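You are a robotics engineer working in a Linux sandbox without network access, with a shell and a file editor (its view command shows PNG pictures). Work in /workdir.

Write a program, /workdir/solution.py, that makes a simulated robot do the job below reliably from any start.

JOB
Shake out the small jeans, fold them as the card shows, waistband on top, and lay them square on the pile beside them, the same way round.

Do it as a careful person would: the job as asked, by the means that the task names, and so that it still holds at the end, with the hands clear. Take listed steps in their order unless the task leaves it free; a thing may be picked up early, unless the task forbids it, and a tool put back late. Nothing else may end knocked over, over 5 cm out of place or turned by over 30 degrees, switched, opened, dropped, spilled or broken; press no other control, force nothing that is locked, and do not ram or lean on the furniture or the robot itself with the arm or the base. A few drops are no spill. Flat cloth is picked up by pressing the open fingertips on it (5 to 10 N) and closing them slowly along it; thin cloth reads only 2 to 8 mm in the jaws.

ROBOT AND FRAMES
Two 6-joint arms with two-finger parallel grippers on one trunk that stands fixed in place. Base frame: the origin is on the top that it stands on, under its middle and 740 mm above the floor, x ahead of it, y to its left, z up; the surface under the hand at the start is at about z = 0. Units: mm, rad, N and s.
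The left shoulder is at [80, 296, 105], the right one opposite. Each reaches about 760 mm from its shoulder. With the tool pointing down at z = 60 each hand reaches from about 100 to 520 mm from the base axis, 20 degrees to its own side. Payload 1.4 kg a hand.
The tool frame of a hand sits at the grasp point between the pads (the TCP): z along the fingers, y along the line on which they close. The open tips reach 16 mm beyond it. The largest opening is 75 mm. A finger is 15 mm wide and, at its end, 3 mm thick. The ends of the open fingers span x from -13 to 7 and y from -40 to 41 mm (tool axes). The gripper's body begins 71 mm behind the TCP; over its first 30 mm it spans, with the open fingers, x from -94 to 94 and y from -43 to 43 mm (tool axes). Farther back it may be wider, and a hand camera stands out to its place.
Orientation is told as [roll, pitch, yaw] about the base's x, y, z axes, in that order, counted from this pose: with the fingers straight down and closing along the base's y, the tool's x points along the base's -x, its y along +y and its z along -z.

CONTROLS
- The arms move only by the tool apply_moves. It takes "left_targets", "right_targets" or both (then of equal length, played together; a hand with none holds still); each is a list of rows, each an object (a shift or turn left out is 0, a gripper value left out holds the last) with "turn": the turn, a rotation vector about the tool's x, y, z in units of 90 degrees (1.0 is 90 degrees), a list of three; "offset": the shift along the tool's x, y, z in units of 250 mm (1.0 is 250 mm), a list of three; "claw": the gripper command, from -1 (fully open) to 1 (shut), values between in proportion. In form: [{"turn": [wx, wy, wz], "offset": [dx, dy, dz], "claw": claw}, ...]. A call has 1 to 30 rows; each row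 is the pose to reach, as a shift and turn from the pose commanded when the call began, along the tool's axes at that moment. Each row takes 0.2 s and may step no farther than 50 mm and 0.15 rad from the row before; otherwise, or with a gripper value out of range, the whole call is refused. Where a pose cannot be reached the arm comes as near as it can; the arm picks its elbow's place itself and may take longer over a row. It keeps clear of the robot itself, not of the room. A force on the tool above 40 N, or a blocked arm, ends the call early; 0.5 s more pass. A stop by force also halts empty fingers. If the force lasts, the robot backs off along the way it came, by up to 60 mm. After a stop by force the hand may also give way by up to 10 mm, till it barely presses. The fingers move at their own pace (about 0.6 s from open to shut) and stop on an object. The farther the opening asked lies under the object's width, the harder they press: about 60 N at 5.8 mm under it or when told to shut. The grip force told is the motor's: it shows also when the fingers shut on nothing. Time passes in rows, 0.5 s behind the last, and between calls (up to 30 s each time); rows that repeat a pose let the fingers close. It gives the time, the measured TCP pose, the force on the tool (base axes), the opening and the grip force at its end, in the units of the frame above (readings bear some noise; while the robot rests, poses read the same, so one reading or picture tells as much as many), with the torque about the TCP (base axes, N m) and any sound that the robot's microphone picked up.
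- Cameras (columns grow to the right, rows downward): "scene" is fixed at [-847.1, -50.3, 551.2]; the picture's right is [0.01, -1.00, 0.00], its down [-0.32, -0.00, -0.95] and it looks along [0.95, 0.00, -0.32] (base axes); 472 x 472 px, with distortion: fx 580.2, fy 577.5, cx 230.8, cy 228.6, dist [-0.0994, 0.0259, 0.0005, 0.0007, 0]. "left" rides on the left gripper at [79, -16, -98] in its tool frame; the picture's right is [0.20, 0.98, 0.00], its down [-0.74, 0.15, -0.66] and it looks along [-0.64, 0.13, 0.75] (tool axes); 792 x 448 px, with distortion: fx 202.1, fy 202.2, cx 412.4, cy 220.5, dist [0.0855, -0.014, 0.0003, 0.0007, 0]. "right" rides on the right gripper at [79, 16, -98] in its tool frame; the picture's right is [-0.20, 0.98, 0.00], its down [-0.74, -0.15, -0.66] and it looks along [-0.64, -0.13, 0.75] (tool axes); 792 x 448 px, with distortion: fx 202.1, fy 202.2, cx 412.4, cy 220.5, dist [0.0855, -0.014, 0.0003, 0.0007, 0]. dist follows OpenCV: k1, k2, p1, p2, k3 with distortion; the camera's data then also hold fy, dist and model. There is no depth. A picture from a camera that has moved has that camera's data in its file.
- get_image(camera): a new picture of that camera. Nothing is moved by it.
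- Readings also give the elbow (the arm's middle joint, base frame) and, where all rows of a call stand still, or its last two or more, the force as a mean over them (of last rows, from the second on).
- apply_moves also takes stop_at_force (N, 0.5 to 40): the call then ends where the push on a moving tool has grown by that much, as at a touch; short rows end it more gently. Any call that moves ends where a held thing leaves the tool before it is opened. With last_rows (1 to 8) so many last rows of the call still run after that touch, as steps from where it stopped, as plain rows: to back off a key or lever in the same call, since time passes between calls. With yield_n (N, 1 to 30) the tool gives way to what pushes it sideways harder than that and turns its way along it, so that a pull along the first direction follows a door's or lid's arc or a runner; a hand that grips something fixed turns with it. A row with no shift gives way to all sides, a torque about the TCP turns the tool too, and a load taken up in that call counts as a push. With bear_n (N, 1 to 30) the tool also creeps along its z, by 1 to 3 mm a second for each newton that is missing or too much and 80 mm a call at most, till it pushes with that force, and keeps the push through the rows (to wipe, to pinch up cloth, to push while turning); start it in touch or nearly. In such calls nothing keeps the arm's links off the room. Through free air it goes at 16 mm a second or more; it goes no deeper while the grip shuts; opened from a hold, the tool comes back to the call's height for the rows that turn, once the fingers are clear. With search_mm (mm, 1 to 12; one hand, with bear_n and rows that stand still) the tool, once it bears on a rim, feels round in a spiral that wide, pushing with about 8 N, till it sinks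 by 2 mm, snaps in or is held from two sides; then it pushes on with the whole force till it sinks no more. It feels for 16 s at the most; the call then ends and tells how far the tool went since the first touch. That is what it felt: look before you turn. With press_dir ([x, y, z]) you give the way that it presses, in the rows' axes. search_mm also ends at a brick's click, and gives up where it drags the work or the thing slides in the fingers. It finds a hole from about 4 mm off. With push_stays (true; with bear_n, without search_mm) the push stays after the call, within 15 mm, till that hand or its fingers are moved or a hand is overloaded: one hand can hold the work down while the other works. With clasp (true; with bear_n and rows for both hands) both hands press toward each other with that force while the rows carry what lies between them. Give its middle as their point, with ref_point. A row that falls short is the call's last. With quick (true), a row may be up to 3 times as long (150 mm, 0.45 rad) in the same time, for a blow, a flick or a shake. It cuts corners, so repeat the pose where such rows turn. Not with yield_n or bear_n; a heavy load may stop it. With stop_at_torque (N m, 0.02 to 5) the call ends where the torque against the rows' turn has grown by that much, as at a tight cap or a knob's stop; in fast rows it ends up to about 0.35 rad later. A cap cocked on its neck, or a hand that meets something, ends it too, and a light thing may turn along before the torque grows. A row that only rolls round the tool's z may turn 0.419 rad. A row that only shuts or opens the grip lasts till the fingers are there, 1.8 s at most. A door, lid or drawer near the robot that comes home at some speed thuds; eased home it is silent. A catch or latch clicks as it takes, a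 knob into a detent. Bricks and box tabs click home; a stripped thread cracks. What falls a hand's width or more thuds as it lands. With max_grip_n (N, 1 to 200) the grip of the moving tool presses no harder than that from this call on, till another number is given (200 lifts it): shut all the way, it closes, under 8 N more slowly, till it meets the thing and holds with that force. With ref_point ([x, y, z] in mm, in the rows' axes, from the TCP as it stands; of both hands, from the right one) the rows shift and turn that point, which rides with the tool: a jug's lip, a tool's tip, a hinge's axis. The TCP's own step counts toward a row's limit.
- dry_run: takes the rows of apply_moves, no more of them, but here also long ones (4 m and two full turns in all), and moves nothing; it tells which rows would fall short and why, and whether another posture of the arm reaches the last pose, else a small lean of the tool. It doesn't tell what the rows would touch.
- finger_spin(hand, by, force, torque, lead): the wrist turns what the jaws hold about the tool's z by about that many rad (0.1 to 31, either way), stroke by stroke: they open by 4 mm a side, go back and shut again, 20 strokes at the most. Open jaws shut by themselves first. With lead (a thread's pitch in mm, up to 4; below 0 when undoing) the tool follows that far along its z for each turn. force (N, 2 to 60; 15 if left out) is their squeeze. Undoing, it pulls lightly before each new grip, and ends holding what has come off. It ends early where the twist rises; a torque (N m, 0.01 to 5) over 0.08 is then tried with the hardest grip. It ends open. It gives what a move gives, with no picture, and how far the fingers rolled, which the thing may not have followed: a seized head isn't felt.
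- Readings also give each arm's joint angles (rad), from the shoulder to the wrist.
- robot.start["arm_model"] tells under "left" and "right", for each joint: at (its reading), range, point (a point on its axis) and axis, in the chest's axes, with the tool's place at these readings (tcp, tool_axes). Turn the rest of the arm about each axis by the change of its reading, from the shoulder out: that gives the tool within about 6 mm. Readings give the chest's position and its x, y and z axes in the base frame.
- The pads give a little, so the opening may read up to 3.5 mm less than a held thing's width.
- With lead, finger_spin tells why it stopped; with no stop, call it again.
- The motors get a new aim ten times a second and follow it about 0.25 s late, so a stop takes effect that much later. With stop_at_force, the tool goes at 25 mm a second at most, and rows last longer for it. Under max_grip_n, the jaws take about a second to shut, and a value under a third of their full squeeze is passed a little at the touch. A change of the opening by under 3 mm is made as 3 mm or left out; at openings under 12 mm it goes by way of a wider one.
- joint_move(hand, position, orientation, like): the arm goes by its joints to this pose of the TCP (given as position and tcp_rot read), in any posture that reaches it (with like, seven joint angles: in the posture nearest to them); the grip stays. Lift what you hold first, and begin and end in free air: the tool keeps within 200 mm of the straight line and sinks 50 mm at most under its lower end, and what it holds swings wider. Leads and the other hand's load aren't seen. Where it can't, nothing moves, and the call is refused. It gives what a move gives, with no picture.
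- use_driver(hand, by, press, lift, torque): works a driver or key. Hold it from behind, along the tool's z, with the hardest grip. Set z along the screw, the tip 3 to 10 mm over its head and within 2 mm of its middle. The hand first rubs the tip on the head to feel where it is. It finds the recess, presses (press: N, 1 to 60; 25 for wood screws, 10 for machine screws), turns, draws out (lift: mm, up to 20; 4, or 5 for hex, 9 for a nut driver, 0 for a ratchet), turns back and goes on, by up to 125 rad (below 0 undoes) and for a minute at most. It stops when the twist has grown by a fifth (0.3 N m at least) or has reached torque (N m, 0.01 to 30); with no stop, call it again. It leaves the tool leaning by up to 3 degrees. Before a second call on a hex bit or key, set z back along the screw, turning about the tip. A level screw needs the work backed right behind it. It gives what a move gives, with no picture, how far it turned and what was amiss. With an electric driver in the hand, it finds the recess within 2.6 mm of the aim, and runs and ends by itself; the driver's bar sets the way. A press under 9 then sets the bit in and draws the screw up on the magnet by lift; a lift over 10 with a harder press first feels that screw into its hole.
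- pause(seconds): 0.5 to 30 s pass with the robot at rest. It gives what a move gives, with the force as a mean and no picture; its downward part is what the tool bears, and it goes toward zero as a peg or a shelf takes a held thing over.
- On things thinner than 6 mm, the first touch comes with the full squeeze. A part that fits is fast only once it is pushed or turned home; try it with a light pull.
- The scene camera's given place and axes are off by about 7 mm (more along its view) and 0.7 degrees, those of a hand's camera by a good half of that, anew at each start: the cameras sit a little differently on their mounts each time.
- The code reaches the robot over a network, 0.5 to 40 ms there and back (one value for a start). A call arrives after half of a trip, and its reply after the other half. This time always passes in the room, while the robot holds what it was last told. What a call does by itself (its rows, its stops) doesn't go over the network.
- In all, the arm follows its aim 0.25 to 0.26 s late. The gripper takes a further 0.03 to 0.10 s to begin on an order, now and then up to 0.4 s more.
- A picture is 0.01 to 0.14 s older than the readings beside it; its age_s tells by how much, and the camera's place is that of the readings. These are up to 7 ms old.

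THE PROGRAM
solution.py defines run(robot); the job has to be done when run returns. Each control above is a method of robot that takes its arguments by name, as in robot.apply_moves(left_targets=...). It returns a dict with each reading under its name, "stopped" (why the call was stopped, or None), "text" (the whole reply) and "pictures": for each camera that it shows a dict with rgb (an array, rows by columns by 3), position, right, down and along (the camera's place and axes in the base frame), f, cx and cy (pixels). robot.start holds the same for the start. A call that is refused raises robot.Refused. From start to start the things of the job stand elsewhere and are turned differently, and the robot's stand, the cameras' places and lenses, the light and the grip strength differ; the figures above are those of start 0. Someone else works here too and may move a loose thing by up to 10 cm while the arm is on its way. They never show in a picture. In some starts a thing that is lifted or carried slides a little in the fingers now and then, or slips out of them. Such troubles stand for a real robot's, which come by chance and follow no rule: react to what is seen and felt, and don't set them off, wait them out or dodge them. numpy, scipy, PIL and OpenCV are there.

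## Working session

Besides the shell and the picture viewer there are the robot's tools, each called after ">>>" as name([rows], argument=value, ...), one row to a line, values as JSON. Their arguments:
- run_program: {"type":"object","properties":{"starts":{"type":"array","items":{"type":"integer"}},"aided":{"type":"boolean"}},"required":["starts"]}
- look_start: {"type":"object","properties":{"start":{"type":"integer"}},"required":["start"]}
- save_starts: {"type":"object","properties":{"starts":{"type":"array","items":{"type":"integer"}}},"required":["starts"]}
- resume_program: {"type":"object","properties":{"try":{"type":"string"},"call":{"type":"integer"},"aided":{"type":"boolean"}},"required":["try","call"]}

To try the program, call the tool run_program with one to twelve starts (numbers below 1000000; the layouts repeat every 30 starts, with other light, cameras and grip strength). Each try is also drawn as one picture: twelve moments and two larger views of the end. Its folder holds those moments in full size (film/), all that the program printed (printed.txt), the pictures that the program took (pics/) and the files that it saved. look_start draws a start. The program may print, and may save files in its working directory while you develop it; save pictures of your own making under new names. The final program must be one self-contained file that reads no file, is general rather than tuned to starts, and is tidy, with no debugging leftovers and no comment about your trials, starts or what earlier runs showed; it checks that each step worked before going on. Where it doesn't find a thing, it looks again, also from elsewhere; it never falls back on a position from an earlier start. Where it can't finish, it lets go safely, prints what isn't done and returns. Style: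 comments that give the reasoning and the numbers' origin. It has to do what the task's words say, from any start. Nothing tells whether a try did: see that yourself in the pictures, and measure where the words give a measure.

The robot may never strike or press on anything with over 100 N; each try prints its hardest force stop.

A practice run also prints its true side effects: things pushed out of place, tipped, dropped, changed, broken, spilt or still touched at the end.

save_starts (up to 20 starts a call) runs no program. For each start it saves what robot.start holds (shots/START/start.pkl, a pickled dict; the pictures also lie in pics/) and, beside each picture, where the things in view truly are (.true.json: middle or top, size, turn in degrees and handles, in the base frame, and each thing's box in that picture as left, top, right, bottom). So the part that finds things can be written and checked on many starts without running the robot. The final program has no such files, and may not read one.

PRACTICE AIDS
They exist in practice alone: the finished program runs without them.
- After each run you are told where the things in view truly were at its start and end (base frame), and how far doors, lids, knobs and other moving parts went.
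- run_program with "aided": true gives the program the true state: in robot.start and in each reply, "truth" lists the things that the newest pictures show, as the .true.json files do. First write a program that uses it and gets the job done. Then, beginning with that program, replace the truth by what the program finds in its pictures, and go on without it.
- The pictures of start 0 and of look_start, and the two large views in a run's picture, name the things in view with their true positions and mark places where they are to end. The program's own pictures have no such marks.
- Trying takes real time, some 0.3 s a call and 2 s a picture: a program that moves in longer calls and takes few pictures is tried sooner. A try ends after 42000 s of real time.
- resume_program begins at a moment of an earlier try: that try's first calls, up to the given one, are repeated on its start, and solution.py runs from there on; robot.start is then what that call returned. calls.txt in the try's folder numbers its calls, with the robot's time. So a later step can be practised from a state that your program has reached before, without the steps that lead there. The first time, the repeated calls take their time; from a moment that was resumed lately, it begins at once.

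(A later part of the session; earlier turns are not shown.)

```bash
cd /workdir; cat fin/a_arms.py fin/b_plan.py
```

```text
"""Shake out the small jeans, fold them leg on leg and in three, and lay them on their pile.

The right hand does the work and the left hand's camera watches. Gravity does the smoothing:
  1. Look round, calibrate both hands on the table's mottling, find the card, the pile and the heap.
  2. Turn back the leg that covers the waistband, take the band's corner, hang the jeans and shake them.
  3. Lay them so that the band's other corner lies free, bring the held one onto it, and grip both.
  4. Hang them again, now leg on leg, draw them out on the table and lay the waist back over the legs.
  5. Pinch the band and the legs under it, lift, and lay the packet on the pile; the hems fold under.
Lengths are in mm, forces in N, and angles in rad unless a name or comment says degrees.
"""
from collections import namedtuple

import cv2
import numpy as np
from scipy import ndimage
from scipy.linalg import block_diag
from scipy.optimize import least_squares
from scipy.spatial.transform import Rotation


class Trouble(Exception):
    """A step can't go on."""


# ------------------------------------------------------------------ geometry
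UP = np.array([0.0, 0.0, 1.0])
TOOL_DOWN = np.diag([-1.0, 1.0, -1.0])
HALF_TURN = np.diag([-1.0, -1.0, 1.0])      # the jaws grip the same when rolled by half a turn


def turn_about(axis, angle):
    """Rotation matrices about a base axis (0, 1, 2) for an array of angles."""
    angle = np.asarray(angle, float)
    i, j = (axis + 1) % 3, (axis + 2) % 3
    R = np.zeros(angle.shape + (3, 3))
    R[..., axis, axis] = 1.0
    R[..., i, i] = R[..., j, j] = np.cos(angle)
    R[..., j, i] = np.sin(angle)
    R[..., i, j] = -R[..., j, i]
    return R


def rpy(roll, pitch, yaw):
    return turn_about(2, yaw) @ turn_about(1, pitch) @ turn_about(0, roll) @ TOOL_DOWN


def rotvec(R):
    return Rotation.from_matrix(R).as_rotvec()


def rotmat(v):
    return Rotation.from_rotvec(v).as_matrix()


def length(v):
    return np.linalg.norm(v, axis=-1)


def bearing(v):
    return float(np.arctan2(v[1], v[0]))


class Frame:
    """Level axes with their origin on the table: x along a bearing, y to its left. Its methods take degrees."""

    def __init__(self, origin, angle):
        self.origin, self.angle = np.array([origin[0], origin[1], 0.0]), angle
        self.x, self.y, _ = turn_about(2, angle).T

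    def at(self, x, y, z=0.0):
        return self.origin + np.stack(np.broadcast_arrays(x, y, z), -1) @ np.array([self.x, self.y, UP])

    def of(self, points):
        offset = np.asarray(points)[..., :2] - self.origin[:2]
        return offset @ self.x[:2], offset @ self.y[:2]

    def moved(self, x, y, turn=0.0):
        return Frame(self.at(x, y), self.angle + np.radians(turn))

    def area(self, xs, ys, z):
        """Nine points that span a level rectangle."""
        return self.at(*np.meshgrid(np.linspace(*xs, 3), np.linspace(*ys, 3)), z).reshape(-1, 3)

    def closing(self, along, tilt=0.0):
        """The tool's turn when it closes along this bearing, the fingers tilted from straight down towards it."""
        return rpy(np.radians(tilt), 0.0, self.angle + np.radians(along - 90))

    def pointing(self, towards, rise, roll=0.0):
        """The tool's turn when it points along this bearing and rises from level; unrolled, its camera is below."""
        return rpy(0.0, -np.radians(90 + rise), self.angle + np.radians(towards)) @ turn_about(2, np.radians(roll))


# The robot is bolted on askew: the table runs 45 degrees to its right, and y points at the wall behind it.
TABLE = Frame((0.0, 0.0), -np.pi / 4)

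# ------------------------------------------------------------------ the arms' geometry
# Lengths are read off robot.start["arm_model"]. Joint angles are counted here from the posture "upper arm
# upright, tool straight down", with the same signs for both arms: turn, shoulder, elbow, pitch, side, roll.
SHOULDER_OUT, SHOULDER_UP, UPPER_ARM, WRIST_DROP = 20.0, 105.0, 264.0, 74.0
FOREARM = np.array([245.0, 0.0, 60.0])
WRIST_TO_TCP = np.array([44.0, 0.0, 166.3])
TIP, FULL_OPEN = 16.0, 75.0         # the fingertips lie TIP beyond the TCP
# The joints' ranges, less 0.06 rad, and less what would stretch the elbow or bring two wrist axes into line.
Q_LOW = np.array([-2.5, -1.47, -1.0, -3.04, -1.3, -2.0])
Q_HIGH = np.array([2.5, 2.0, 1.42, -0.09, 1.3, 2.0])


def wrist_angles(q):
    """The hand's pitch and its two other wrist angles."""
    return np.stack([q[..., 1] + q[..., 2] + q[..., 3], q[..., 4], q[..., 5]], -1)


class Linkage:
    """Where the parts of one arm are at given joint angles; all methods take arrays of postures."""

    def __init__(self, side):
        self.side, self.sign = side, 1.0 if side == "right" else -1.0
        self.base = np.array([60.0, -300.0 * self.sign, 0.0])
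        # What the motors' readings miss, found by calibrate(): an angle for each joint, a shift of the
        # whole arm, and how the camera sits off its told place (three shifts, three turns).
        self.bias, self.shift, self.mount = np.zeros(6), np.zeros(3), np.zeros(6)

    def chain(self, q):
        """Shoulder, elbow, knuckle and wrist points, the wrist link's axes, and the tool's pose."""
        q = np.asarray(q, float) + self.bias
        Ra = turn_about(2, q[..., 0])
        shoulder = self.base + self.shift + Ra @ np.array([SHOULDER_OUT, 0, SHOULDER_UP])
        elbow = shoulder + Ra @ turn_about(1, q[..., 1]) @ (UPPER_ARM * UP)
        knuckle = elbow + Ra @ turn_about(1, q[..., 1] + q[..., 2]) @ FOREARM
        Rw = Ra @ turn_about(1, q[..., 1] + q[..., 2] + q[..., 3])
        wrist = knuckle - Rw @ (WRIST_DROP * UP)
        R = Rw @ turn_about(0, -q[..., 4]) @ turn_about(2, -q[..., 5]) @ TOOL_DOWN
        return shoulder, elbow, knuckle, wrist, Rw, wrist + R @ WRIST_TO_TCP, R

    def pose_at(self, q):
        return self.chain(q)[5:]

    def reading_at(self, q):
        """The tool's pose as the robot itself reckons it."""
        p, R = self.pose_at(q - self.bias)
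        return p - self.shift, R

    def tip_at(self, q):
        p, R = self.pose_at(q)
        return p + TIP * R[..., 2]

    def camera_on(self, p, R):
        """Place and axes (rows: right, down, along) of the hand's camera, from the mount's nominal figures."""
        s = self.sign
        axes = np.array([[-0.202 * s, 0.979, 0.0], [-0.738, -0.152 * s, -0.657], [-0.644, -0.133 * s, 0.754]])
        return p + R @ np.array([79.0, 16.0 * s, -98.0]), axes @ np.swapaxes(R, -1, -2)

    def reach(self, tip, wrist):
        """Joint angles that put the fingertips at a place, given the wrist angles."""
        wrist = wrist + wrist_angles(self.bias)
        Rw = turn_about(1, wrist[..., 0])
        R = Rw @ turn_about(0, -wrist[..., 1]) @ turn_about(2, -wrist[..., 2]) @ TOOL_DOWN
        hand = R @ (WRIST_TO_TCP + TIP * UP) - Rw @ (WRIST_DROP * UP)
        t = tip - self.base - self.shift
        ahead = np.sqrt(np.maximum(t[..., 0] ** 2 + t[..., 1] ** 2 - hand[..., 1] ** 2, 1.0))
        turn = np.arctan2(t[..., 1], t[..., 0]) - np.arctan2(hand[..., 1], ahead)
        r, z = ahead - hand[..., 0] - SHOULDER_OUT, t[..., 2] - hand[..., 2] - SHOULDER_UP
        a, b, d = UPPER_ARM, length(FOREARM), np.hypot(r, z)
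        shoulder = np.arctan2(r, z) - np.arccos(np.clip((a * a + d * d - b * b) / (2 * a * d), -1, 1))
        elbow = np.arctan2(FOREARM[2], FOREARM[0]) + np.arcsin(np.clip((a * a + b * b - d * d) / (2 * a * b), -1, 1))
        pitch = wrist[..., 0] - shoulder - elbow
        return np.stack([turn, shoulder, elbow, pitch, wrist[..., 1], wrist[..., 2]], -1) - self.bias

    def shifted(self, q, by):
        return np.clip(self.reach(self.tip_at(q) + by, wrist_angles(q)), Q_LOW, Q_HIGH)

    def balls_at(self, q, opening=FULL_OPEN):
        """The arm as balls (centres, radii): 0-3 fingers, 4-10 gripper, 11-12 camera, 13-15 wrist, then links."""
        shoulder, elbow, knuckle, wrist, Rw, p, R = self.chain(q)
        h, s = opening / 2, self.sign
        hand = np.array([[-3, h + 2, 10, 6], [-3, -h - 2, 10, 6], [-10, h + 7, -25, 15], [-10, -h - 7, -25, 15],
                         [-18, h + 11, -62, 20], [-18, -h - 11, -62, 20], [-68, h + 11, -66, 17],
                         [-68, -h - 11, -66, 17], [-44, 30, -88, 34], [-44, -30, -88, 34], [-44, 0, -130, 33],
                         [88, 16 * s, -104, 22], [30, 10 * s, -115, 14]])
        heel = elbow + turn_about(2, q[..., 0]) @ turn_about(1, q[..., 1] + q[..., 2]) @ (FOREARM * UP)
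        links = [wrist, wrist + Rw @ np.array([52.0, 0, 0]), knuckle]
        links += [knuckle + (heel - knuckle) * k for k in (0.25, 0.5, 0.75, 1.0)]
        links += [elbow + (shoulder - elbow) * k for k in (0.0, 0.25, 0.5, 0.75, 1.0)]
        links.append(np.broadcast_to(self.base + 40 * UP, shoulder.shape))
        centres = np.concatenate([p[..., None, :] + hand[:, :3] @ np.swapaxes(R, -1, -2), np.stack(links, -2)], -2)
        return centres, np.r_[hand[:, 3], 36, 40, 42, 32, 32, 34, 42, 48, 38, 33, 33, 44, 40]


# ------------------------------------------------------------------ keeping clear
# The robot's own mast and bases, the wall and the card's shape, as the pictures show them.
MAST_FOOT, MAST_AXIS = 52.0, np.array([-0.34, 0.0, 0.94])       # radius of its foot; it leans back
BASE_BOX = np.array([45.0, 110.0, 85.0])                        # half extents of the space round an arm's base
LINK_MARGIN = np.r_[np.zeros(16), np.full(10, 35.0)]            # the robot keeps links this much farther apart
WALL = 480.0
CARD_HALF, CARD_DEPTH, CARD_TOP, CARD_LEAN = 210.0, 195.0, 265.0, np.radians(32)
FOLDED_LENGTH, FOLDED_WIDTH = 230.0, 160.0                      # as printed on the card

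Card = namedtuple("Card", "foot half")                          # foot: x along its lower edge, from the middle
Pile = namedtuple("Pile", "middle length width top")            # middle: x towards the waistbands


class Room:
    """What the arms must keep off."""

    def __init__(self):
        # Until the card is found, all the back of the table counts as taken.
        self.card, self.pile = Card(TABLE.moved(380, 160), 340.0), None

    def card_gap(self, p):
        (x, y), z = self.card.foot.of(p), p[..., 2]
        face = np.max([z * np.sin(CARD_LEAN) - y * np.cos(CARD_LEAN), y - CARD_DEPTH, z - CARD_TOP], 0)
        return np.hypot(np.maximum(face, 0), np.maximum(abs(x) - self.card.half, 0))

    def pile_gap(self, p):
        x, y = self.pile.middle.of(p)
        outside = np.stack([abs(x) - self.pile.length / 2, abs(y) - self.pile.width / 2, p[..., 2] - self.pile.top], -1)
        return length(np.maximum(outside, 0))

    def clearance(self, arm, q, opening, floor=None):
        """Least gap round an arm. Without a floor to stay above, the fingers may meet the table and the pile."""
        balls, radii = arm.balls_at(q, opening)

        def apart(part, centres, sizes):
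            far = length(balls[..., part, None, :] - centres[..., None, :, :])
            return (far - sizes).min(-1) - radii[part]

        free, hand = slice(4 if floor is None else 0, 16), slice(0, 13)
        on_mast = 40 * UP + np.maximum(balls @ MAST_AXIS - 40, 0)[..., None] * MAST_AXIS
        outward = turn_about(2, q[..., 0])[..., 0]
        others, sizes = arm.other.balls
        gaps = [balls[..., free, 2] - radii[free] - (floor or 0.0),
                self.card_gap(balls) - radii - 12,                                  # its place is known to about 10 mm
                WALL - TABLE.of(balls)[1] - radii,
                length(balls - on_mast) - np.where(balls[..., 2] < 90 + radii, MAST_FOOT, 28) - radii,
                length(np.maximum(abs(balls[..., hand, :] - arm.base) - BASE_BOX, 0)) - radii[hand],
                apart(hand, balls[..., 20:, :], radii[20:]),                        # hand and upper arm
                apart(slice(11, 12), balls[..., 16:19, :], radii[16:19]),           # camera and forearm
                apart(slice(0, 20), others, sizes + LINK_MARGIN) - LINK_MARGIN[:20] - 8,
                # With the wrist near the axis of the arm's base, a small step of the tool would swing the whole arm.
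                ((balls[..., 13, :] - arm.base) * outward).sum(-1, keepdims=True) - 75]
        if self.pile is not None:
            gaps.append(self.pile_gap(balls[..., free, :]) - radii[free] - 5)
        return np.concatenate(gaps, -1).min(-1)


# ------------------------------------------------------------------ planning
WRIST_GRID = np.stack(np.meshgrid(np.arange(-2.6, 0.9, 0.22), np.linspace(-1.25, 1.25, 11),
                                  np.linspace(-1.95, 1.95, 17), indexing="ij"), -1)

# A point of a path. The wrist often can't give the turn that is wanted, so weights say how much each of the
# tool's three axes matters there, and slack how far the fingertips may stray.
Knot = namedtuple("Knot", "tip turn weights slack")


def steer(arm, knots, start=None):
    """Joint angles that take the fingertips through knots that lie close together.

    Dynamic programming over a grid of wrist angles finds the best way roughly; least squares then make it
    smooth and exact. Without a start, the arm may begin in any posture.
    """
    n = len(knots)
    tips, turns, slack = (np.array([getattr(k, part) for k in knots], float) for part in ("tip", "turn", "slack"))
    weights = np.array([np.broadcast_to(k.weights, 3) for k in knots], float)

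    def misfit(q, i, most=np.inf):
        p, R = arm.pose_at(q)
        gap = arm.room.clearance(arm, q, 12.0)
        askew = (R - turns[i]) * np.sqrt(np.minimum(weights[i], most))[..., None, :]
        crowded = np.stack([np.maximum(25 - gap, 0) / 30, np.maximum(7 - gap, 0) / 1.5], -1)    # 25 is good, 7 a must
        return np.concatenate([(p + TIP * R[..., 2] - tips[i]) / slack[i][..., None],
                               askew.reshape(q.shape[:-1] + (9,)), crowded], -1)

    total, back = 0.0 if start is None else 4 * ((WRIST_GRID - wrist_angles(start)) ** 2).sum(-1), []
    for i in range(n):
        back.append([])
        for axis in range(3 if i else 0):
            moves = np.stack([ndimage.shift(total, np.eye(3)[axis] * d, order=0, cval=1e9) + 0.2 * d * d
                              for d in range(-2, 3)])
            back[i].append(moves.argmin(0) - 2)
            total = moves.min(0)
        q = arm.reach(tips[i], WRIST_GRID)
        beyond = np.maximum(np.maximum(Q_LOW - q, q - Q_HIGH), 0).sum(-1)
        near, cost = beyond < 0.4, 400 + 400 * beyond
        cost[near] = np.minimum((misfit(q[near], i, 12.0)[:, 3:] ** 2).sum(-1), 300) + 100 * beyond[near]
        total = total + cost
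    cell, wrist = list(np.unravel_index(total.argmin(), total.shape)), []
    for steps in back[::-1]:
        wrist.insert(0, WRIST_GRID[tuple(cell)])
        for axis in reversed(range(len(steps))):
            cell[axis] -= steps[axis][tuple(cell)]
    rough = np.clip(arm.reach(tips, np.array(wrist)), Q_LOW + 1e-3, Q_HIGH - 1e-3)

    every = np.arange(n)
    links = 1.5 * np.kron(np.eye(n) - np.eye(n, k=-1), np.eye(6))[6 * (start is None):]
    anchor = np.zeros(len(links))
    if start is not None:
        anchor[:6] = 1.5 * start

    def jacobian(x):
        r = misfit(x.reshape(n, 6) + 1e-4 * np.eye(7, 6)[:, None], every)
        return np.vstack([block_diag(*np.moveaxis((r[:6] - r[6]) / 1e-4, 0, -1)), links])

    fit = least_squares(lambda x: np.r_[misfit(x.reshape(n, 6), every).ravel(), links @ x - anchor], rough.ravel(),
                        jacobian, bounds=(np.tile(Q_LOW, n), np.tile(Q_HIGH, n)), max_nfev=25, ftol=3e-3)
    return fit.x.reshape(n, 6)


def filled(knots):
    """For each knot, the points that lead up to it from the one before, 45 mm or 0.4 rad apart."""
    legs = [knots[:1]]
    for a, b in zip(knots, knots[1:]):
        turn = rotvec(a.turn.T @ b.turn)
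        n = max(1, round(max(length(b.tip - a.tip) / 45, length(turn) / 0.4)))
        legs.append([Knot(a.tip + (b.tip - a.tip) * k, a.turn @ rotmat(turn * k),
                          np.power(a.weights, 1 - k) * np.power(b.weights, k), a.slack + (b.slack - a.slack) * k)
                     for k in np.arange(1, n + 1) / n])
    return legs


def plan(arm, knots, start=None):
    """A way through knots: for each of them a leg, the postures that lead up to it."""
    legs = filled(knots)
    q = steer(arm, sum(legs, []), start)
    if arm.room.clearance(arm, q, 12.0).min() < -3:
        raise Trouble("there is no room for the arm")
    return np.split(q, np.cumsum([len(leg) for leg in legs])[:-1])


def free_way(arm, start, goal, floor):
    """Postures through which an arm gets from one posture to another in free air."""
    def gap(q):
        return arm.room.clearance(arm, q, FULL_OPEN, floor)

    def free(a, b):
        # 14 mm all round; where an end of the way has less, the arm must draw away from there.
        k = np.linspace(0, 1, 20)[:, None]
        q = a[..., None, :] * (1 - k) + b[..., None, :] * k
        need = np.min([gap(end) - 0.5 + 25 * abs(q - end).max(-1) for end in (start, goal)], 0)
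        return (gap(q) > np.minimum(need, 14.0)).all(-1)

    if free(start, goal):
        return [goal]
    rng = np.random.default_rng(0)
    for spread in (0.25, 0.4, 0.6, 0.6, 0.9, 0.9):
        via = np.clip(start + (goal - start) * rng.random((200, 1)) + rng.normal(0, spread, (200, 6)), Q_LOW, Q_HIGH)
        via = via[free(start, via)]
        via = via[free(via, goal)]
        if len(via):
            far = abs(via - start).max(1) + abs(via - goal).max(1) + 0.2 * abs(via - (start + goal) / 2).sum(1)
            return [via[far.argmin()], goal]
    raise Trouble("the %s arm has no free way" % arm.side)
```

```bash
cd /workdir; cat fin/c_move.py fin/d_cam.py
```

```text
# ------------------------------------------------------------------ moving
ROW_MM, ROW_RAD = 49.0, 0.147       # just under the longest row allowed
PEEK = 14.0                         # an opening at which the fingers hide little of the hand's picture
STIFFNESS = np.array([80e3, 80e3, 80e3, 10e3, 10e3, 10e3])      # of the soft joints, N mm per rad of lag


class Arm(Linkage):
    """One arm of the robot. It is commanded by joint angles, so that every row is within reach."""

    def __init__(self, robot, room, side):
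        super().__init__(side)
        self.robot, self.room, self.other = robot, room, None
        self.read(robot.start)
        self.aim, self.opening = self.joints, FULL_OPEN
        self.sent = self.reading            # the pose that the next rows count from
        self.first_picture = dict(robot.start["pictures"][side], side=side, joints=self.joints)

    def read(self, reply):
        angle, s = reply[self.side + "_joint angles"], self.sign
        self.joints = np.array([s * angle[0], angle[1], angle[3] - np.pi / 2, angle[4] - np.pi / 2,
                                s * (angle[5] - np.pi / 2), s * angle[6]])
        self.reading = np.array(reply[self.side + "_position"], float), rpy(*reply[self.side + "_tcp_rot"])
        self.width = float(reply[self.side + "_gripper_width"])
        self.balls = self.balls_at(self.joints, self.width)

    @property
    def tip(self):
        return self.tip_at(self.joints)

    @property
    def here(self):
        """The knot at which a way from the present aim begins."""
        return Knot(self.tip_at(self.aim), self.pose_at(self.aim)[1], 2, 5)

    def plan(self, knots):
        return plan(self, [self.here] + knots, start=self.aim)[1:]

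    def row_sizes(self, q, mm=ROW_MM, rad=ROW_RAD):
        """How many rows each step of a joint path is worth."""
        p, R = self.reading_at(q)
        turns = rotvec(np.swapaxes(R[:-1], 1, 2) @ R[1:])
        return np.maximum(length(np.diff(p, axis=0)) / mm, length(turns) / rad)

    def paced(self, postures, mm=45.0):
        """Even rows from the present aim through these postures."""
        q = np.vstack([self.aim, *postures])
        fine = np.vstack([q[:1]] + [np.linspace(a, b, 21)[1:] for a, b in zip(q, q[1:])])
        gone = np.r_[0, self.row_sizes(fine, mm, 0.94 * ROW_RAD).cumsum()]
        marks = np.linspace(0, gone[-1], max(int(np.ceil(gone[-1])), 1) + 1)[1:]
        return list(np.stack([np.interp(marks, gone, joint) for joint in fine.T], -1))

    def play(self, goals, quick=False):
        """Go through postures, or pairs of a posture and an opening, a row each; steps too long are split."""
        rows = [np.r_[self.aim, self.opening]]
        for goal in goals:
            goal = np.r_[goal] if isinstance(goal, tuple) else np.r_[goal, rows[-1][6]]
            before = np.r_[rows[-1][:6], goal[6]]
            size = 8 * self.row_sizes(np.linspace(before[:6], goal[:6], 9)).max() / (3 if quick else 1)
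            rows += list(np.linspace(before, goal, max(int(np.ceil(size)), 1) + 1)[1:])
        for first in range(1, len(rows), 30):
            self.send(np.array(rows[first:first + 30]), quick)

    def send(self, rows, quick):
        p0, R0 = self.sent
        targets = [{"offset": (R0.T @ (p - p0) / 250).tolist(), "turn": (rotvec(R0.T @ R) / (np.pi / 2)).tolist(),
                    "claw": float(np.clip(1 - 2 * opening / FULL_OPEN, -1, 1))}
                   for p, R, opening in zip(*self.reading_at(rows[:, :6]), rows[:, 6])]
        reply = self.robot.apply_moves(**{self.side + "_targets": targets}, **({"quick": True} if quick else {}))
        self.read(reply)
        self.aim, self.opening, self.sent = rows[-1, :6], rows[-1, 6], self.reading_at(rows[-1, :6])
        fault = reply["stopped"] or ("out of reach" in reply["text"] and "a pose was out of reach")
        if fault:
            self.aim, self.sent = self.joints, self.reading
            raise Trouble("the %s arm was stopped (%s)" % (self.side, fault))

    def follow(self, legs, mm=45.0, trim=(0.0, 0.0)):
        """Go along the legs of a way at so many mm a row. The trim (see settle) changes evenly on the way."""
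        q = np.vstack(legs)
        self.play(self.paced([q + np.linspace(trim[0] + np.zeros(6), trim[1], len(q) + 1)[1:]], mm))

    def way_to(self, goal, opening, floor=85.0):
        """Rows of a free way to a posture, with the fingers over floor (the heap is 75 mm high)."""
        return [(q, opening) for q in self.paced(free_way(self, self.aim, np.asarray(goal, float), floor))]

    def go(self, goal):
        self.play(self.way_to(goal, PEEK))

    def settle(self, tries=2):
        """The soft joints rest off their aim: aim beyond till they read what was asked. Returns that trim."""
        wanted = self.aim
        for _ in range(tries):
            if length(self.tip - self.tip_at(wanted)) > 2.0:
                self.play([self.aim + 0.85 * (wanted - self.joints)] * 2)
        return self.aim - wanted

    def pressing(self, q, force):
        """The aim at which a hand that rests in this posture pushes down with this force."""
        levers = (self.tip_at(q + 1e-4 * np.eye(6)) - self.tip_at(q))[:, 2] / 1e-4
        return np.clip(q - force * levers / STIFFNESS, Q_LOW - 0.04, Q_HIGH + 0.04)

    def picture(self):
        """A new picture, with the camera's pose corrected by what is known of the arm's bias."""
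        pic = dict(self.robot.get_image(camera=self.side)["pictures"][self.side], side=self.side, joints=self.joints)
        return corrected(self, pic, 0.0, 0.0, self.mount)


# ------------------------------------------------------------------ seeing
# What the hand hides of the right camera's picture with the jaws at PEEK (pixels); the left one is its mirror image.
HAND_OUTLINE = np.array([(390, 196), (430, 180), (508, 280), (526, 330), (562, 328), (562, 448), (284, 448),
                         (284, 360), (330, 328), (334, 293)])


def axes_of(pic):
    return np.array([pic["right"], pic["down"], pic["along"]], float)


def pixels(pic, sights):
    """Where directions in the camera's axes fall in its picture; those behind or far beside it fall outside."""
    depth = sights[..., 2]
    x, y = sights[..., 0] / np.maximum(depth, 1e-6), sights[..., 1] / np.maximum(depth, 1e-6)
    k1, k2, p1, p2, k3 = pic["dist"]
    r2 = x * x + y * y
    g = 1 + r2 * (k1 + r2 * (k2 + r2 * k3))
    u = pic["f"] * (x * g + 2 * p1 * x * y + p2 * (r2 + 2 * x * x)) + pic["cx"]
    v = pic["fy"] * (y * g + p1 * (r2 + 2 * y * y) + 2 * p2 * x * y) + pic["cy"]
    return np.where(((depth < 1) | (r2 > 4.4))[..., None], -1e4, np.stack([u, v], -1))      # the lens model ends at 4.4


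def unhidden(side, shape):
    """Where a hand's picture shows the room."""
    free = np.zeros(shape[:2], np.uint8)
    free[2:-2, 2:-2] = 1
    return cv2.fillPoly(free, [HAND_OUTLINE * [-1, 1] + [825, 0] if side == "left" else HAND_OUTLINE], 0)


def sampled(pic, points):
    """The colours that a picture shows at a grid of places, and which of them it sees."""
    rgb = cv2.GaussianBlur(pic["rgb"].astype(np.float32), (0, 0), 0.6)
    uv = pixels(pic, (points - pic["position"]) @ axes_of(pic).T).astype(np.float32)
    seen = cv2.remap(unhidden(pic["side"], rgb.shape), uv, None, cv2.INTER_NEAREST) > 0
    return cv2.remap(rgb, uv, None, cv2.INTER_LINEAR), seen


class Chart:
    """A picture redrawn as seen from straight above; what lies at the given height comes out true to place."""
    CELL = 2.0
    POINTS = TABLE.at(*np.meshgrid(np.arange(-200, 1000, CELL), np.arange(-280, 500, CELL), indexing="ij"))

    def __init__(self, pic, height):
        self.height = height
        self.rgb, self.seen = sampled(pic, self.POINTS + height * UP)
        self.seen &= length((self.POINTS - pic["position"])[..., :2]) < 2.0 * pic["position"][2]    # not too slanting
        # Blue against red, counted from the light table's, doesn't change with shade or colour cast.
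        blue, light = np.log((self.rgb[..., 2] + 8) / (self.rgb[..., 0] + 8)), self.rgb.sum(-1)
        if not self.seen.any():
            raise Trouble("the camera doesn't show the table")
        self.blue = blue - np.median(blue[self.seen & (light >= np.percentile(light[self.seen], 70))])
        self.light = light / (np.percentile(light[self.seen], 80) + 1)
        # Denim has 0.3 to 0.6; closing bridges its yellow stitches.
        self.denim = ndimage.binary_closing(self.seen & (ndimage.gaussian_filter(self.blue, 0.7) > 0.14), iterations=2)


def viewpoint(arm, points, avoid=()):
    """A posture from which the hand's camera sees all these points, from as near and as steeply as it can."""
    lens = arm.robot.start["pictures"][arm.side]
    free = ndimage.distance_transform_edt(unhidden(arm.side, lens["rgb"].shape))

    def merit(q):
        place, axes = arm.camera_on(*arm.pose_at(q))
        sight = points - place[:, None]
        far, uv = length(sight), pixels(lens, sight @ np.swapaxes(axes, 1, 2))
        margin = ndimage.map_coordinates(free, [uv[..., 1], uv[..., 0]], order=0)
        balls, radii = arm.balls_at(q)
        balls = balls[:, None, 16:] - place[:, None, None]
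        along = np.clip((balls * sight[:, :, None]).sum(-1) / far[..., None] ** 2, 0, 1)
        hidden = (length(balls - along[..., None] * sight[:, :, None]) < radii[16:]).any(-1)
        sharp = (sight[..., 2] / far) ** 2 * 400 / np.maximum(far, 220)
        value = (np.clip(margin / 20, 0, 1) * ~hidden * (3 + sharp)).mean(-1) - 0.1 * abs(q - arm.aim).max(-1)
        for taken in avoid:
            value -= np.maximum(1 - length(place - taken) / 120, 0)
        return np.where(arm.room.clearance(arm, q, PEEK, 110.0) > 22, value, -9)

    rng = np.random.default_rng(0)
    q = rng.uniform([-1.0, -1.2, -1.0, -1.6, -1.2, -1.95], [1.0, 0.8, 1.0, -0.12, 1.2, 1.95], (2500, 6))
    q[:, 0] += bearing(points.mean(0) - arm.base)
    for spread in (0.3, 0.2, 0.1):
        best = q[np.argsort(-merit(q))[:12]]
        q = np.vstack([best, np.repeat(best, 50, 0) + rng.normal(0, spread, (600, 6))])
        q = np.clip(q, Q_LOW + 0.03, Q_HIGH - 0.03)
    return q[merit(q).argmax()]


def look_for(arm, points, find, name):
    """What find makes of a picture of these points. While it gives None, the hand looks again from elsewhere."""
    places = []
    for _ in range(3):
        arm.go(viewpoint(arm, points, places))
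        pic = arm.picture()
        found = find(pic)
        if found is not None:
            return found
        places.append(pic["position"])
        points = points + 0.3 * (points - points.mean(0))
    raise Trouble("%s was not found" % name)


# ------------------------------------------------------------------ calibration
# The hand lies degrees from where it is read, which is centimetres in a picture from 40 cm. The table's mottling
# must look the same from every posture; that gives the joints' hidden angles, and so the true camera and fingertips.
def corrected(arm, pic, bias, shift, mount):
    """A picture as told by the robot, with its camera where a further bias and shift and this mount put it."""
    p0, R0 = arm.reading_at(pic["joints"])
    p1, R1 = arm.pose_at(pic["joints"] + bias)
    off = arm.camera_on(p1 + shift + R1 @ mount[:3], R1)[0] - arm.camera_on(p0, R0)[0]
    right, down, along = axes_of(pic) @ (R1 @ rotmat(mount[3:]) @ R0.T).T
    return dict(pic, position=pic["position"] + off, right=right, down=down, along=along)


def mottling(chart):
    """The fine pattern of the bare table, and where it shows."""
    light = np.log(chart.light + 0.03)
    bare = chart.seen & (ndimage.gaussian_filter(light, 1) > -0.4) & (abs(ndimage.gaussian_filter(chart.blue, 1.5)) < 0.07)
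    bare = cv2.erode(bare.astype(np.float32), np.ones((9, 9)))
    fine, broad = (cv2.GaussianBlur(light * bare, (0, 0), s) / (cv2.GaussianBlur(bare, (0, 0), s) + 1e-4)
                   for s in (1.2, 4))
    spots = (fine - broad) * bare
    return np.clip(spots / (np.sqrt((spots ** 2).sum() / (bare.sum() + 1)) + 1e-6), -3, 3).astype(np.float32), bare


def same_spots(first, second, search, half=20):
    """Pairs of places where two mottlings show the same patch of table; search and half count cells."""
    (a, a_bare), (b, b_bare), pairs, wide = first, second, [], half + search
    for i in range(wide, a.shape[0] - wide, half):
        for j in range(wide, a.shape[1] - wide, half):
            patch = np.s_[i - half:i + half + 1, j - half:j + half + 1]
            if min(a_bare[patch].mean(), b_bare[patch].mean()) < 0.5:
                continue
            fit = cv2.matchTemplate(b[i - wide:i + wide + 1, j - wide:j + wide + 1], a[patch], cv2.TM_CCORR_NORMED)
            r, c = np.unravel_index(fit.argmax(), fit.shape)
            if fit[r, c] > 0.35 and 0 < r < 2 * search and 0 < c < 2 * search:
                dr, dc = ((v[0] - v[2]) / (2 * (v[0] + v[2]) - 4 * v[1] - 1e-9)
                          for v in (fit[r - 1:r + 2, c], fit[r, c - 1:c + 2]))
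                off = (r + dr - search) * TABLE.x + (c + dc - search) * TABLE.y
                pairs.append([Chart.POINTS[i, j], Chart.POINTS[i, j] + Chart.CELL * off])
    return np.reshape(pairs, (-1, 2, 3))


def calibrate(arm, pics, known=()):
    """Find an arm's bias from pictures taken before any was known; returns them corrected, or None.

    The first picture is the one from the start. Corrected pictures of the other hand tie the two arms together.
    """
    home = pics[0]["joints"]
    level = 4.0 if known else 1e-3
    # How large each unknown may be, by the robot's description: degrees at the wrist, millimetres elsewhere.
    spread = np.r_[1e-4, 0.008, 0.008, 0.05, 0.05, 0.05, level, level, 4.0, [2.0] * 3, [0.005] * 3]

    def model(x):
        # The fingertips are read nearly right where the arm starts, which ties the chart to the base.
        x = x * spread
        return x[:6], arm.pose_at(home)[0] - arm.pose_at(home + x[:6])[0] + x[6:9], x[9:]

    def views(x):
        return [corrected(arm, pic, *model(x)) for pic in pics] + list(known)

    def on_table(pic, sights):
        d = sights @ axes_of(pic)
        return (pic["position"] - d * pic["position"][2] / d[:, 2:])[:, :2]

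    def gaps(x):
        now = views(x)
        return np.concatenate([on_table(now[i], a) - on_table(now[j], b) for i, j, a, b in links])

    def misfit(x, scale):
        g = gaps(x) / scale
        size = length(g)[:, None] + 1e-9
        return np.r_[0.5 * (g / size * np.sqrt(np.log1p(size ** 2))).ravel(), x]      # false pairs count little

    x = np.zeros(len(spread))
    for search, scales in ((32, (12.0, 4.0)), (10, (2.5,)), (5, (1.5,))):
        now, links = views(x), []
        patterns = [mottling(Chart(pic, 0.0)) for pic in now]
        for i, j in ((i, j) for i in range(len(now)) for j in range(min(i, len(pics)))):
            pairs = same_spots(patterns[i], patterns[j], search)
            links.append((i, j, *((pairs[:, k] - now[n]["position"]) @ axes_of(now[n]).T for k, n in enumerate((i, j)))))
        if sum(len(link[2]) for link in links) < 25:
            return None
        for scale in scales:
            x = least_squares(misfit, x, args=(scale,), max_nfev=30).x
    if np.median(length(gaps(x))) > 4.0:        # a good fit leaves about a cell
        return None
    now = views(x)
    arm.bias, arm.shift, arm.mount = model(x)
    return now[:len(pics)]
```

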